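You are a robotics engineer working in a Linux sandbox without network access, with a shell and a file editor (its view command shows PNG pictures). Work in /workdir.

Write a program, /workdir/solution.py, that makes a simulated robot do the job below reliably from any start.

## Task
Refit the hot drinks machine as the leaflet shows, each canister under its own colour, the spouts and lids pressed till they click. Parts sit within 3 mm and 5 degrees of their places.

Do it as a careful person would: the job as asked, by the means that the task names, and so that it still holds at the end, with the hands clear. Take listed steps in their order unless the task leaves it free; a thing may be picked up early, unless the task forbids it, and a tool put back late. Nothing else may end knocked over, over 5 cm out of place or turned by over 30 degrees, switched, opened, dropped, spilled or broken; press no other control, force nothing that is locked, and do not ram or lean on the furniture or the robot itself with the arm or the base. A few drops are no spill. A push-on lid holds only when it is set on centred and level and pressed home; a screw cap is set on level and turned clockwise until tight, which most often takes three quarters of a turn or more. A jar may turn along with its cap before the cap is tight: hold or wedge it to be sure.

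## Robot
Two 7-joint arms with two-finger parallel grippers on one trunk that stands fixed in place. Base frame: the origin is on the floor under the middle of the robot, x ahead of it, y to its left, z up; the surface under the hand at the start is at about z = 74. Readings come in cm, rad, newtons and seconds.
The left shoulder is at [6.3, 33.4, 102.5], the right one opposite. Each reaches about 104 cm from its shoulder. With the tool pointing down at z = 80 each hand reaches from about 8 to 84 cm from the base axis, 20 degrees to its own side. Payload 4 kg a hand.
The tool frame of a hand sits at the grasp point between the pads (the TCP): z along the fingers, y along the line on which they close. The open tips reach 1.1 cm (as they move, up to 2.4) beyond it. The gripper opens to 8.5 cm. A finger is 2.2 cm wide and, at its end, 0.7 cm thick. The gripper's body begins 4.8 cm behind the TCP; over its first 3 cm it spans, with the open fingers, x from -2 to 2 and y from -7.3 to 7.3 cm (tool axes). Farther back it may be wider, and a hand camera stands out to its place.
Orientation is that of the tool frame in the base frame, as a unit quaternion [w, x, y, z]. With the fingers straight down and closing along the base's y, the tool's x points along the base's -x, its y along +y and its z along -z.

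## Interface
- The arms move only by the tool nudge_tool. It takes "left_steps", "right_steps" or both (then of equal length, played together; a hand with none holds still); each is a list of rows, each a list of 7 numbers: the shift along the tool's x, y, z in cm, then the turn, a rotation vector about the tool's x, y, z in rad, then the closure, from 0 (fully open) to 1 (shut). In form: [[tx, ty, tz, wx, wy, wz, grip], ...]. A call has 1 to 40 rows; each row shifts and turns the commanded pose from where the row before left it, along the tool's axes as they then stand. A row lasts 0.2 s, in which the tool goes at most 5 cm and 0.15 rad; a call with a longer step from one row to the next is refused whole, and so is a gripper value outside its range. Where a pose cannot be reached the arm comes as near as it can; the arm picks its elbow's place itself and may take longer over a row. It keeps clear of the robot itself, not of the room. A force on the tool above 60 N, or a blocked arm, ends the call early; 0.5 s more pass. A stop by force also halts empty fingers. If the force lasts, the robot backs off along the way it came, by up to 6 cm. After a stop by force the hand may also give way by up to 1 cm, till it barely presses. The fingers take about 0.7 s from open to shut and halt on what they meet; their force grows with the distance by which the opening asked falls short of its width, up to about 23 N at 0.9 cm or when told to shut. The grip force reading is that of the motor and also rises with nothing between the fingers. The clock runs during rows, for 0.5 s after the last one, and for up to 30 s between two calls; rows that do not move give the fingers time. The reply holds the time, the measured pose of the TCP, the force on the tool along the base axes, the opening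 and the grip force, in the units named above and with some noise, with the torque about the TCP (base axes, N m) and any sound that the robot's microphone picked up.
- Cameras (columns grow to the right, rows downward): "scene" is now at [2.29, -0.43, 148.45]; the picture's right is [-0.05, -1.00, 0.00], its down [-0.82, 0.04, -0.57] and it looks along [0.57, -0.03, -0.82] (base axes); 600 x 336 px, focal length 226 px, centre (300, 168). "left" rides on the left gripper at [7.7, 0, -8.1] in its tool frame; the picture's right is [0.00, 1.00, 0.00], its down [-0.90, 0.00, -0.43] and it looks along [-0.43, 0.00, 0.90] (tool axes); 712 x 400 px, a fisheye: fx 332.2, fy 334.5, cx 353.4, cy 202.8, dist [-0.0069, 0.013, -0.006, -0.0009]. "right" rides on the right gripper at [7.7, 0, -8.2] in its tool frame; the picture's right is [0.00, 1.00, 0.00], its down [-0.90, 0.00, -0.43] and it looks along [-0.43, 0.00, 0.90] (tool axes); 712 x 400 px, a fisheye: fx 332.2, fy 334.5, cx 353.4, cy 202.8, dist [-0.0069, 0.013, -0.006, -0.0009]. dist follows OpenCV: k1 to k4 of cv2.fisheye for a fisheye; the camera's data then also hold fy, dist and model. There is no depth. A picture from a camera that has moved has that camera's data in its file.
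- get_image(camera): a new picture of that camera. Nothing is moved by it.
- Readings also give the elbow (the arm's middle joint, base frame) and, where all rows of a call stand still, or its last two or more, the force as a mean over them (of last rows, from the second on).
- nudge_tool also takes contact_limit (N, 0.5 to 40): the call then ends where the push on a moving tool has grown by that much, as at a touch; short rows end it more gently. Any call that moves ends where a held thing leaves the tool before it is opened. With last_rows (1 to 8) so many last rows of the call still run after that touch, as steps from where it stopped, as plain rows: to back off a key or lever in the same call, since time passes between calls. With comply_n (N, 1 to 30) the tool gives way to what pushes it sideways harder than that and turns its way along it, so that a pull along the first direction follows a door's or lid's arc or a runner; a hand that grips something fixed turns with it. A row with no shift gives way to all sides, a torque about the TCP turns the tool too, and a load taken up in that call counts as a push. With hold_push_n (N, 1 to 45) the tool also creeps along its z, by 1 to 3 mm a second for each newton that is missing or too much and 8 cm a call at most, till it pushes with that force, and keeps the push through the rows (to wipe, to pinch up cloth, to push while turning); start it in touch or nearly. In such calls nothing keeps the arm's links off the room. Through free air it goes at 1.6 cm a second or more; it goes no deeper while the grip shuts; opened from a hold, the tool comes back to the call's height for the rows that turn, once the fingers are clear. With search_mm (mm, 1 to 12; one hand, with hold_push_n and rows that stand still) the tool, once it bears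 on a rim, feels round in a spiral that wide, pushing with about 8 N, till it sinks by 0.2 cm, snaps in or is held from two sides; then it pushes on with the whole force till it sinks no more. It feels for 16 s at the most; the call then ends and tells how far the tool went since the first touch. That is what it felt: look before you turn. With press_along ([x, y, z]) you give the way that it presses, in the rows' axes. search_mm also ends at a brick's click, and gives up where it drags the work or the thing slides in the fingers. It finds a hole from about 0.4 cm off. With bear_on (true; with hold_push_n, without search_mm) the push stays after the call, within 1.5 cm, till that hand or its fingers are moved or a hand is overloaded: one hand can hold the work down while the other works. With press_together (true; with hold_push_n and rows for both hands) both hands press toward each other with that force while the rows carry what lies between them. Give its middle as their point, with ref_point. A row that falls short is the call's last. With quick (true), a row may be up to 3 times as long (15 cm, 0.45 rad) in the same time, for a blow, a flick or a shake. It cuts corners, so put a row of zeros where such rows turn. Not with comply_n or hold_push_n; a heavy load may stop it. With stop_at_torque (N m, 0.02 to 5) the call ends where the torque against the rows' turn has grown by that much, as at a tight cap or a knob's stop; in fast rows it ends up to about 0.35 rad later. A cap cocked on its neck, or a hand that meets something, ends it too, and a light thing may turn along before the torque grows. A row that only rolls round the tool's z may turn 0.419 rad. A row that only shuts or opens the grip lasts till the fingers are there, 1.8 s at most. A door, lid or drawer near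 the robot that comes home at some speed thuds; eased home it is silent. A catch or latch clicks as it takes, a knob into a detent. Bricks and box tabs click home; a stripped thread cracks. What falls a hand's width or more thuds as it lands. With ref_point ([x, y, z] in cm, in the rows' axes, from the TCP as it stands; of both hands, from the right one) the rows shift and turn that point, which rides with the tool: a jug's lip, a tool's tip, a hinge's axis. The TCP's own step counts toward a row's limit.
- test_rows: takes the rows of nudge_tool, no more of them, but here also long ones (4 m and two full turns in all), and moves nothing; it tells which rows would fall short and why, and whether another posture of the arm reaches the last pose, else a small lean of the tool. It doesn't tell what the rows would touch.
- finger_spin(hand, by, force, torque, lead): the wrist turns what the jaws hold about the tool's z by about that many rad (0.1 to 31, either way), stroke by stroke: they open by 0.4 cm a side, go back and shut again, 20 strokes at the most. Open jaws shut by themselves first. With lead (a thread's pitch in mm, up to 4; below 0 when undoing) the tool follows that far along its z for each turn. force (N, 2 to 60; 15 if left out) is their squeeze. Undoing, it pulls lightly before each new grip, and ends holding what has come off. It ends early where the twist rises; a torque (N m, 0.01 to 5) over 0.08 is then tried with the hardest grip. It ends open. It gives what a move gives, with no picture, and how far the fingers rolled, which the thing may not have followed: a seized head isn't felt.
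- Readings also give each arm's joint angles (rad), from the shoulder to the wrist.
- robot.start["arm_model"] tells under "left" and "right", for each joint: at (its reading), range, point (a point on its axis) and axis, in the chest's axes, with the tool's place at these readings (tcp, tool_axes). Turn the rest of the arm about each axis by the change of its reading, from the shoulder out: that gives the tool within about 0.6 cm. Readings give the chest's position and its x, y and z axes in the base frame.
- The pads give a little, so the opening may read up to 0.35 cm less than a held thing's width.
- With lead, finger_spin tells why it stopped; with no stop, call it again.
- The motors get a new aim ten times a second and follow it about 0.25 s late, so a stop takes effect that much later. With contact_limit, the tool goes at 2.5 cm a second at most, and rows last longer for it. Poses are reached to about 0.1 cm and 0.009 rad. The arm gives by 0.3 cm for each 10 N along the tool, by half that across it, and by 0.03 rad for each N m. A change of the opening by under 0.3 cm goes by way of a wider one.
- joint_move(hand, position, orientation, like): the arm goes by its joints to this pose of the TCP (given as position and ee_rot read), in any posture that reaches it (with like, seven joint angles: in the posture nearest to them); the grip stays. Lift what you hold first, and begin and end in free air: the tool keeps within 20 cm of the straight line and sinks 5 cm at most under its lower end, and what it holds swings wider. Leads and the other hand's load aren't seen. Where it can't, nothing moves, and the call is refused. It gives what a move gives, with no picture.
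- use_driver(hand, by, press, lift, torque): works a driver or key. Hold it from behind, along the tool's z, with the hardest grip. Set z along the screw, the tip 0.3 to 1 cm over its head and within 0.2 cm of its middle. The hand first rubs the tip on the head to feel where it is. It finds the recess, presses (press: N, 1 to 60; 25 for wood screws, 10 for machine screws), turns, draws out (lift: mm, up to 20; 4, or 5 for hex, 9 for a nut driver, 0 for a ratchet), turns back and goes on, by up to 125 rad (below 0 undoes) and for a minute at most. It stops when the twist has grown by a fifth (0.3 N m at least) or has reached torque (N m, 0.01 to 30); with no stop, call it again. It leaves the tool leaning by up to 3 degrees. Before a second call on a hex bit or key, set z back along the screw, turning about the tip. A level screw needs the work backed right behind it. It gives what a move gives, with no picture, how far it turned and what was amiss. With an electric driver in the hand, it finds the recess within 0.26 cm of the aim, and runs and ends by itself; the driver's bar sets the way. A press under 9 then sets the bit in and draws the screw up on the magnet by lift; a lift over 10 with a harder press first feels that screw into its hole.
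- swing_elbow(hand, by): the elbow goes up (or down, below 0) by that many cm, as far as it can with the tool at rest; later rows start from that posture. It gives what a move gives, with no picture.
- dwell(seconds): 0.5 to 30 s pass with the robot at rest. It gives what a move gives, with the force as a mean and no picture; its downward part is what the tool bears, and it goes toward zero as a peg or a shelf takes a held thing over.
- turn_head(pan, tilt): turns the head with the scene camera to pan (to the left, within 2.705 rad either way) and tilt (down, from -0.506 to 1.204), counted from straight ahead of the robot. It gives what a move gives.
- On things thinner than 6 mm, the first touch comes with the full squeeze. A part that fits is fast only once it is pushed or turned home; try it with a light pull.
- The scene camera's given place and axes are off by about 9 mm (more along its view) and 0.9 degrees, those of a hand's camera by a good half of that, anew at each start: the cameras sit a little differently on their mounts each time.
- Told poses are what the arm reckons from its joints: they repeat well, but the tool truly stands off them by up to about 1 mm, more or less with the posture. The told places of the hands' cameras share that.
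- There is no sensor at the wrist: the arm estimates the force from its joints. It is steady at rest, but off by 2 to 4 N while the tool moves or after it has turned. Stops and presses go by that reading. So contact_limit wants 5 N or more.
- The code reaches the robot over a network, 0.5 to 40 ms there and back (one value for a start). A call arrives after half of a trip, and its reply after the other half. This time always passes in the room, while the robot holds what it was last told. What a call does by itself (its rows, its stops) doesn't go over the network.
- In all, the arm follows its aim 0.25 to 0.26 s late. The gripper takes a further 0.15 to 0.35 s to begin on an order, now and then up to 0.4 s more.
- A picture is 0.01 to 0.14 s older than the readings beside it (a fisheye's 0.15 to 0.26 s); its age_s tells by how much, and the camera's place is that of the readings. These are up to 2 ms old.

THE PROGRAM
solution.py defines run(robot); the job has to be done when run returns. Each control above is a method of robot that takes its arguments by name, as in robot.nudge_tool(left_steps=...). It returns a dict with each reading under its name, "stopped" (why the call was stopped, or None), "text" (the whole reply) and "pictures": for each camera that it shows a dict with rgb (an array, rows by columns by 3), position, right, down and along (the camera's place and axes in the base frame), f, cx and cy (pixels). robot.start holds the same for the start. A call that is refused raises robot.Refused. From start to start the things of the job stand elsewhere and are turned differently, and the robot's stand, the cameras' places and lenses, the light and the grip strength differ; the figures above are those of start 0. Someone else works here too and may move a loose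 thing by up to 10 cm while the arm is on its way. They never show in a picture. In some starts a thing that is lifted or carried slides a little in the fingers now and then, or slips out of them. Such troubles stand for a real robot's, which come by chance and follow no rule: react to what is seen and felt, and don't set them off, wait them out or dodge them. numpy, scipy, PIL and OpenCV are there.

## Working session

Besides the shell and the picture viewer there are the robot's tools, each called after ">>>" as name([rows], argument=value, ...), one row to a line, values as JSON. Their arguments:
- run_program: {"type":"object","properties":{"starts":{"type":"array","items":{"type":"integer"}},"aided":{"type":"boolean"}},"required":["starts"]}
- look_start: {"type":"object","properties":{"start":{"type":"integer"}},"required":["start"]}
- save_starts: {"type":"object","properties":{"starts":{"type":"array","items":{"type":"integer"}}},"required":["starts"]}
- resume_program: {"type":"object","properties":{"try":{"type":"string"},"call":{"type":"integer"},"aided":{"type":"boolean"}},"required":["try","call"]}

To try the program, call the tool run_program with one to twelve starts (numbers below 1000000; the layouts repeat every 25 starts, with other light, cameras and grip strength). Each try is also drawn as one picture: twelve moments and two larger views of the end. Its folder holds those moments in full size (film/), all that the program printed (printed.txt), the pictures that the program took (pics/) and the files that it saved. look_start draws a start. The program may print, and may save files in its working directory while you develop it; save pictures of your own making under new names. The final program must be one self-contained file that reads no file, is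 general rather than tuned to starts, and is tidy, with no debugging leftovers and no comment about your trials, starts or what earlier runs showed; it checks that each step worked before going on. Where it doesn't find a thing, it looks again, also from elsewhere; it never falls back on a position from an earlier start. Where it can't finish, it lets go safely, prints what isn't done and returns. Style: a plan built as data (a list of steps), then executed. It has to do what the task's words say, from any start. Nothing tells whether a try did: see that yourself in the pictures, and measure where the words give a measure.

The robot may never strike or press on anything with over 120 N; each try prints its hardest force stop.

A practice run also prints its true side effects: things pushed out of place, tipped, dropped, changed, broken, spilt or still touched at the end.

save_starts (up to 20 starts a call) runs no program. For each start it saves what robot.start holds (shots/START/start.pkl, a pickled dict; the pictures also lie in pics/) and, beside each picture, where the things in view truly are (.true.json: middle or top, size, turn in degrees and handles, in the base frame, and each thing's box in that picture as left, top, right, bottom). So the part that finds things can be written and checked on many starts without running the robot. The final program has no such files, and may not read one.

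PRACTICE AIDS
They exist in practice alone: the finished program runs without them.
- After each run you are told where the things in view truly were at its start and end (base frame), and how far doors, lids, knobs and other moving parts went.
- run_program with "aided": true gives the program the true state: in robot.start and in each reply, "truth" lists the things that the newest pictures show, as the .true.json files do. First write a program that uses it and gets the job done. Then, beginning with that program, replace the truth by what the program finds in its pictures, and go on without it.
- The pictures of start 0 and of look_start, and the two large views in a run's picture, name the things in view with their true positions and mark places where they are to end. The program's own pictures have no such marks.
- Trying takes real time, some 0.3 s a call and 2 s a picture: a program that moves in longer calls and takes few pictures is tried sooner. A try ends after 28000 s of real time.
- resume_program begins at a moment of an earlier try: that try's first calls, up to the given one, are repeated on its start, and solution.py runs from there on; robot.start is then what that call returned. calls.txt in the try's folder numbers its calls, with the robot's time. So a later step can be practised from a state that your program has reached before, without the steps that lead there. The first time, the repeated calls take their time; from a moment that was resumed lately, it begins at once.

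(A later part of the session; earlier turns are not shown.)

```bash
cd /workdir; cat src/g_grasps.py; cat dev/det.py dev/verdict.py
```

```text
# ---------------------------------------------------------------- grasps and moves

LEANS = (0, 8, 16, 24, 32, 38, 44, 50, 58, 70, 90, 110, 122, 135, 148, 164, 180)
BITES = (2.0, 1.4, 1.05, 0.75, 0.5, 0.25, 0.0)  # how far the fingertips reach past the point between the pads
LIFT = ((0, 0, 6), (0, 0, 1.5))
HOVER = 7.0


@dataclass(eq=False)
class Grasp:
    tool: np.ndarray  # the TCP in the part's frame
    point: tuple  # the point between the pads
    width: float
    cost: float = 0.0


@dataclass(eq=False)
class Stance:
    """A hand at a part that stands somewhere."""

    hand: Hand
    grasp: Grasp
    tool: np.ndarray
    way: np.ndarray  # poses of the tool by which the part comes in, the outermost first
    opening: float  # of the jaws when they come or go
    joints: np.ndarray  # at the outermost pose
    cost: float

    @property
    def part(self):
        return self.tool @ inverse(self.grasp.tool)


@dataclass(eq=False)
class Move:
    part: Part
    pick: Stance
    place: Stance
    final: bool = True

    @property
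    def cost(self):
        return self.pick.cost + self.place.cost + self.pick.grasp.cost


@functools.lru_cache(maxsize=None)
def grasps(kind):
    """All the ways to hold a part of that kind."""
    found = []
    for grip in kind.grips:
        (low, high), options = grip.heights, []
        face = np.array([(x, 0, z) for x in np.linspace(-1, 1, 21) * grip.half_length for z in np.arange(low, high, 0.05)])
        for lean, bite in itertools.product(sorted({wrap(way * lean) for lean in LEANS for way in (1, -1)}), BITES):
            level = high - 0.5 if abs(lean) <= 90 else low + 0.3
            tips = shift(0, 0, level) @ pointing(0, lean) @ shift(0, 0, bite)
            across, _, along = apply(inverse(tips), face).T
            covered = face[(abs(across) < 1.1) & (along < 0), 2]
            cover = np.ptp(covered) if len(covered) else 0
            cost = grip.dislike + 2 * max(0, 1.5 - cover) ** 2 + 0.2 * (BITES[0] - bite)
            for flip in ((0, 180) if kind.folds == 1 or grip.x else (0,)) if cover > 0.5 else ():
                tool = shift(grip.x) @ turn("z", grip.heading + flip) @ tips @ shift(0, 0, -fingertip(grip.width))
                options.append(Grasp(tool, (grip.x, 0, level), grip.width, cost))
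        gaps = clearance(carried(hand_balls(round(grip.width + 0.7, 1)), [grasp.tool for grasp in options]),
                         [(kind.solids, np.eye(4))])
        found += [grasp for grasp, gap in zip(options, gaps) if gap > 0.16]
    return found


def lean_cost(pose, grasp):
    lean = np.degrees(np.arccos(np.clip(-(pose @ grasp.tool)[2, 2], -1, 1)))
    return lean / 60 + (lean / 50) ** 4 if lean < 72 else np.inf


def posture_cost(arm, joints):
    """Dislike of joints near their ends, a stretched elbow and a straight wrist."""
    slack = np.minimum(joints - arm.low, arm.high - joints).min(-1)
    return (4 * np.maximum(0, 0.3 - slack) + 3 * np.maximum(0, 0.7 - joints[..., 3])
            + 3 * np.maximum(0, 0.35 - abs(joints[..., 5])) + 0.3 * abs(joints[..., 2]))


class Planner(Pilot):
    """Chooses which hand takes which part how, and where to."""

    def __init__(self, world):
        super().__init__(world)
        self.failures, self.known = [], {}

    def ease(self, kind, grasp, tools, way, obstacles, margin):
        """For each pose of the hand at a part: the dislike of how tight it is there, and how wide to open."""
        width, offsets = round(grasp.width, 1), np.array([shift(*offset) for offset in way])
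        costs, openings = np.full(len(tools), np.inf), np.zeros(len(tools))
        shut = hand_balls(width)
        for k in np.flatnonzero(clearance(carried(shut[::6], tools), obstacles, 0.2) > margin - 0.05):
            path = np.concatenate([offsets, (offsets[:-1] + offsets[1:]) / 2, [np.eye(4)]]) @ tools[k]
            if clearance(carried(shut, path), obstacles, 0.2).min() < margin - 0.05:
                continue
            back = tools[k] @ np.array([shift(0, 0, -depth) for depth in (0, 1.5, 3.5, HOVER)])
            for play, dislike in ((2.0, 0), (1.1, 0.4), (0.7, 1.2)) if width else ((0, 0),):
                balls = hand_balls(round(min(width + play, WIDEST), 1))
                bulk = clearance(carried(balls[balls[:, 3] > 0], back), obstacles, 1.2).min()
                pads = clearance(carried(balls[balls[:, 3] == 0], back), obstacles, 0.5).min()
                own = clearance(carried(balls, grasp.tool), [(kind.solids, np.eye(4))], 0.3)[0] if play > 1.5 else 1
                cost = dislike + 1.2 * (1.2 - bulk) + 1.5 * (0.5 - pads)
                if min(bulk, pads, own) > margin and cost < costs[k]:
                    costs[k], openings[k] = cost, width + play
                    if cost < 0.4:
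                        break
        return costs, openings

    def stances(self, kind, pose, grasp, way, obstacles, hands, margin=0.15):
        """For each of the hands that can hold the part so at that pose, its best stance."""
        way = np.array(way, float) @ self.world.machine[:3, :3].T
        tools = pose @ kind.symmetries @ grasp.tool
        tools = tools[(tools[:, 2, 2] < -0.3) & np.any([hand.arm.within_reach(tools) for hand in hands], 0)]
        costs, openings = self.ease(kind, grasp, tools, way, obstacles, margin)
        tools, openings, costs = (values[np.isfinite(costs)] for values in (tools, openings, costs))
        costs = costs + [lean_cost(tool @ inverse(grasp.tool), grasp) + abs(heading_of(tool)) / 400 for tool in tools]
        best = {}
        for hand in hands if len(tools) else ():
            poses = np.stack([shift(*way[0]) @ tools, tools, tools @ shift(0, 0, -HOVER)], 1)
            joints, reached = hand.arm.guess(poses)
            joints, reached = joints.reshape(-1, 3, 7), reached.reshape(-1, 3)
            total = costs + posture_cost(hand.arm, joints).max(1) + np.maximum(0, -hand.arm.side * tools[:, 1, 3]) / 60
            total += [sum(1.5 for name, tool in self.failures if name == hand.name
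                          and np.all(np.array(apart(tool, each)) < (1.5, 12))) for each in tools]
            good = reached.all(1) & (np.ptp(joints, axis=1).max(1) < 1.2)
            for k in sorted(np.flatnonzero(good), key=total.__getitem__):
                if self.arm_is_clear(hand, joints[k], poses[k], obstacles):
                    best[hand] = Stance(hand, grasp, tools[k], np.array([shift(*offset) for offset in way]) @ tools[k],
                                        openings[k], joints[k, 0], total[k])
                    break
        return best

    def stances_of(self, part, pose, way, grasp):
        """The stances at a part as if it stood at the pose, remembered while one plan is made."""
        key = part, pose.tobytes(), grasp, way
            self.known[key] = self.stances(part.kind, pose, grasp, way, self.obstacles(part), self.world.hands)

    def transfer(self, part, start, way_out, goal, way_in, limit):
        """The best move of a part from the start to the goal in one grasp, if one costs less than the limit."""
        kind, best, blocked = part.kind, None, 0
        floors = {grasp: grasp.cost + sum(min(lean_cost(pose @ symmetry, grasp) for symmetry in kind.symmetries[::3])
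                                          for pose in (start, goal)) for grasp in grasps(kind)}
        ends = [(start, way_out), (goal, way_in)]
        known, new = ends if start is part.pose else ends[::-1]
        for grasp in sorted(floors, key=floors.get):
            if floors[grasp] + 0.9 > limit or blocked > 3:
                break
            for hand, first in self.stances_of(part, *known, grasp).items():
                second = first.cost + grasp.cost < limit and self.stances_of(part, *new, grasp).get(hand)
                move = second and (Move(part, first, second) if start is part.pose else Move(part, second, first))
                if move and move.cost < limit:
                    balls = np.r_[hand_balls(round(grasp.width, 1)), carried(kind.balls, inverse(grasp.tool))[0]]
                    if next(self.routes(hand, move.pick.way[0], move.pick.joints, move.place.way[0], balls,
                                        self.obstacles(part)), None):
                        best, limit = move, move.cost - 0.15
                    else:
                        blocked += 1
        return best

    def spots(self, part, near, shunned=()):
        """Poses at which the part could be put down with room around it, the handiest first."""
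        world, kind = self.world, part.kind
        others = world.bodies(part) + [(world.room[1:], world.machine)]
        grid = apply(world.machine, np.c_[np.mgrid[-24:24:2, -50:50:2].reshape(2, -1).T, np.zeros(1200)])
        grid = grid[(grid[:, :2] @ world.worktop[:, :2].T + world.worktop[:, 2]).max(1) < 0]
        for point in shunned:
            grid = grid[np.linalg.norm(grid[:, :2] - point[:2], axis=1) > 17]
        columns = np.dstack([grid[:, None] + [(0, 0, 0.2), (0, 0, 1.5), (0, 0, 11.5)], np.zeros((len(grid), 3))])
        room = clearance(columns, others, 20) - np.hypot(*kind.balls[:, :2].T).max()
        costs = np.linalg.norm(grid[:, :2] - near[:2], axis=1) / 20 + np.maximum(0, 7 - room) / 1.5
        turns = np.array([turn("z", yaw + yaw_of(world.machine)) @ rest
                          for rest in kind.rests[:2] for yaw in kind.yaws(rest)[::6]])
        chosen = []
        for k in np.argsort(costs):
            if room[k] > -4 and len(chosen) < 6 and all(np.linalg.norm(grid[k] - spot) > 9 for spot in chosen):
                poses = shift(*grid[k]) @ turns
                poses = poses[clearance(carried(kind.balls, poses), others) > 1]
                chosen += [grid[k]] * bool(len(poses))
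                yield from poses

    def put_aside(self, part, way_out, limit, step=None, shunned=()):
        """The best move of a part to a free spot; given a step, to one from which it can be fitted."""
        world, options = self.world, []
        near = (part.pose[:3, 3] + world.machine[:3, 3]) / 2 - (10, 0, 0) if step else part.pose[:3, 3]
        for spot in self.spots(part, near, shunned):
            first = self.transfer(part, part.pose, way_out, spot, LIFT, limit)
            second = first and step and self.transfer(part, spot, LIFT, step.goal(world), step.way, limit)
            if first and (second or not step):
                first.final = False
                options.append((first.cost + (second.cost if second else 0), first))
                if len(options) == 4:
                    break
        return min(options, key=lambda option: option[0], default=(np.inf, None))

    def can_hold(self, part, pose, way, without=()):
        """Whether the part has room at the pose, and some hand can hold it there."""
        others = [(other.kind.solids, other.pose) for other in self.world.loose if other not in (part, *without)]
        if pose is not part.pose:
            path = [pose @ shift(*offset) for offset in (*way, (0, 0, 0))]
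            if clearance(carried(part.kind.balls, path), others).min() < 0.2:
                return False
        return any(self.stances(part.kind, pose, grasp, way, self.obstacles(part, *without), self.world.hands)
                   for grasp in sorted(grasps(part.kind), key=lambda grasp: lean_cost(pose, grasp) + grasp.cost))

    def is_free(self, part, tool, opening):
        """Whether the open hand can go to that pose at a part without meeting anything else."""
        path = tool @ np.array([shift(0, 0, -depth) for depth in (0, 1.5, 3.5)])
        return clearance(carried(hand_balls(round(min(opening, WIDEST), 1)), path), self.obstacles(part)).min() > -0.05

    def is_hemmed_in(self, hand):
        return clearance(carried(hand.balls(), hand.pose), self.obstacles())[0] < 1

    def restance(self, hand, pose, way):
        """The stance at which the hand sets down its load as it holds it now."""
        return self.stances(hand.load.kind, pose, hand.grasp, way, self.obstacles(), [hand], -0.05).get(hand)

    def pusher(self, part, step, without=()):
        """The best stance at which shut fingers have pushed a part home, if there is one."""
        (x, z), options = step.push, []
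        way = ((-step.slides - 1.6, 0, 4), (-step.slides - 1.3, 0, step.tip[0]))
        for roll, lean in itertools.product((0, -16, 16, -28, 28), (14, 20, 26, 32, 38)):
            tool = shift(x, 0, z) @ turn("x", roll) @ pointing(0, lean) @ shift(0, 0, -fingertip(0))
            push = Grasp(tool, (x, 0, z), 0, abs(roll) / 10 + abs(lean - 32) / 12)
            options += self.stances(part.kind, step.home(self.world), push, way, self.obstacles(part, *without),
                                    self.world.hands).values()
        return min(options, key=lambda stance: stance.cost + stance.grasp.cost, default=None)

    def can_seat(self, part, step, without=()):
        return (self.can_hold(part, step.goal(self.world), step.way, without)
                and (not step.push or self.pusher(part, step, without) is not None))

    def plan(self, parts, step):
        """The next move toward a step: a part to its seat, to a better place first, or a neighbour out of the way."""
        world, goal, self.known = self.world, step.goal(self.world), {}
        ways = {part: step.way if apart(part.pose, goal)[0] < 4 else LIFT for part in parts}
        free = [part for part in parts if self.can_seat(part, step) and self.can_hold(part, part.pose, ways[part])]
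        for limit in (9, 20):
            direct = [self.transfer(part, part.pose, ways[part], goal, step.way, limit) for part in free]
            options = [(move.cost, move) for move in direct if move]
            if all(cost > 5.5 for cost, _ in options):
                options += [self.put_aside(part, ways[part], limit, step) for part in free]
            _, move = min(options, key=lambda option: option[0], default=(np.inf, None))
            if move:
                return move
        for part, at_seat in itertools.product(parts, (True, False)):
            balls = carried(part.kind.balls, goal if at_seat else part.pose)
            others = sorted((other for other in world.loose if other is not part and other.kind.grips),
                            key=lambda other: clearance(balls, [(other.kind.solids, other.pose)], 30))
            count = next((count for count in range(4) if (self.can_seat(part, step, others[:count]) if at_seat else
                                                          self.can_hold(part, part.pose, ways[part], others[:count]))), 0)
            if count:
                _, move = self.put_aside(others[count - 1], LIFT, 12, shunned=(goal[:3, 3], part.pose[:3, 3]))
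                if move:
                    return move
        raise Trouble(f"no way to take the {step.kind.name} to its place")
from eng import *
import time,io,contextlib,os
KINDS={k.name:k for k in KINDOF.values()}
def run1(f):
    M,V,T=pickle.load(open(f,'rb')); W=World([FakeHand(h) for h in HANDS],[HOLDER]+[s.kind for s in PLAN]); W.machine=M; t0=time.time(); o=io.StringIO()
    with contextlib.redirect_stdout(o): W.find_parts(W.parts,V,apply(W.machine,(8,-3,0)),(36,52))
    out=[os.path.basename(f)[:-4]]; L=[l.split() for l in o.getvalue().splitlines() if l[0]=='f']; out+=[l[5:]+';' for l in o.getvalue().splitlines() if l[0]=='r']
    for p in W.parts:
        if p.pose is None: out.append(p.kind.name+' MISSING'); continue
        d=min([p.kind.misfit(p.pose,q) for k,q0 in T if k==p.kind.name for q in ([q0] if abs(q0[2,2])>.5 else [q0,q0@shift(0,0,4.6)@turn("x",180)])],default=(9,9))
        if d[0]>.3 or d[1]>2.5: out.append(f'{p.kind.name} {d[0]:.2f}/{d[1]:.0f}')
    return ' '.join(out)+f' min {min(l[-2] for l in L)} late {[l[1] for l in L if l[-1]!="4"]} {time.time()-t0:.0f}s'
if __name__=='__main__':
    from multiprocessing import Pool
    cv2.setNumThreads(1)
    for o in Pool(2).imap(run1,sorted(f for a in sys.argv[1:] or [''] for f in glob.glob(f'surveys/*{a}*.pkl'))): print(o,flush=True)
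"""true end state of each run against the seats, troubles, and what the notes measured"""
import sys,glob,re,pickle,numpy as np,os
SEAT={'drip tray':[(-2.1,0,2.5)],'drip grille':[(-2.1,0,4.1)],'whipper spout':[(0,y,11.9) for y in (4.4,-4.4)],'mixing funnel':[(0,y,15.6) for y in (4.4,-4.4)],'steam trap':[(0,y,18.1) for y in (4.4,-4.4)],
'tea canister':[(8.8,4.4,24.8)],'coffee canister':[(8.8,-4.4,24.8)],'powder chute':[(1.2,y,20.5) for y in (4.4,-4.4)],'canister lid':[(10.15,y,30.8) for y in (4.4,-4.4)]}
for d in sorted({d for a in sys.argv[1:] if a[0]!='-' for d in glob.glob(f'/workdir/runs/{a}*')},key=lambda d:(d.split('_')[0],int(d.split('start')[1].split('_')[0]))):
    N=open(d+'/notes.txt').read().split('\n'); name=os.path.basename(d)
    m=[float(x) for x in re.findall(r'-?\d+\.\d*',next(l for l in N if ' machine [' in l).split('machine')[1])[:2]]; M=np.array([round(m[0]-1.8)+1.8,round(m[1]/5)*5,74])
    log=pickle.load(open(d+'/log.pkl','rb'))[1]; last={}
    for n,k,r in log:
        for t in (r.get('truth') or []) if isinstance(r,dict) else []:
            for j,s in enumerate(SEAT.get(t['name'],[])):
                e=np.array(t['centre'])-M-s
                if np.linalg.norm(e)<1.5: last[t['name'],j]=(e,t['tilt'],(t['yaw']+180)%180-90)
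    bad=[f"{k[0]}{k[1]} {np.round(e,1)} tilt{t}" for k,(e,t,y) in last.items() if np.linalg.norm(e)>0.24 or t>1 or (k[0].split()[1] not in('spout','funnel','trap') and abs(y)>3)]
    c=lambda w:sum(w in l for l in N)
    print(name,f'seated {len(last)}',bad,f"moves {c(' move ')} felt {c(' felt ')} slid {c(' slid')}",open(d+'/printed.txt').read().strip().split('\n')[-1].split('{')[0])
    for l in N:
        if 'TROUBLE' in l or 'moved?' in l: print('     ',l[:130])
```

```bash
cd /workdir; time dev/py det.py 2>&1 | cut -c1-220
```

```text
010_start1 coffee canister 3 0.89 715 [83.5 17.4 73.9]; min 0.75 late [] 12s
011_start17 min 0.73 late [] 13s
011_start18 chute 2 0.94 620 [42.2 42.9 74. ]; min 0.72 late [] 13s
011_start2 min 0.72 late [] 13s
011_start20 min 0.7 late [] 10s
011_start22 min 0.75 late ['chute'] 14s
011_start4 chute 2 0.93 676 [60.9 42.3 74. ]; spout 11 0.67 157 [54.3 31.2 78.6]; min 0.75 late ['chute', 'spout'] 20s
011_start5 tea canister 3 0.64 885 [80.3 31.4 74.1]; spout 6 0.75 104 [56.9 18.7 78.7]; tea canister MISSING min 0.74 late ['spout'] 25s
011_start7 chute 2 0.74 595 [47.4 66.6 74. ]; spout 7 0.76 233 [45.8 23.3 74. ]; min 0.71 late ['spout'] 19s
011_start8 min 0.73 late [] 11s
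011_start9 spout 0.58/0 min 0.69 late [] 12s
013_start0 min 0.72 late [] 11s
013_start16 min 0.7 late [] 11s
013_start3 min 0.73 late [] 10s
013_start6 min 0.75 late ['spout'] 16s
014_start25 lid 0.30/0 min 0.75 late [] 11s
014_start29 spout 13 0.66 161 [54.3 31.3 78.6]; min 0.73 late ['chute', 'spout'] 19s
014_start30 chute 2 0.9 628 [35.  20.2 73.9]; spout 6 0.78 107 [57.  18.7 78.5]; min 0.7 late ['spout'] 19s
014_start31 min 0.76 late ['spout'] 15s
014_start32 spout 11 0.69 230 [45.8 23.4 74. ]; spout 10 0.65 181 [31.9 49.5 78.6]; min 0.64 late ['spout'] 17s
014_start33 min 0.7 late [] 9s
014_start43 tea canister 0.31/0 min 0.74 late [] 10s
014_start44 funnel 2 0.83 992 [48.   0.1 73.9]; spout 2 0.89 319 [ 54.9 -11.7  73.9]; min 0.75 late ['spout'] 14s
real	2m45.663s
user	4m39.399s
sys	0m39.747s
```

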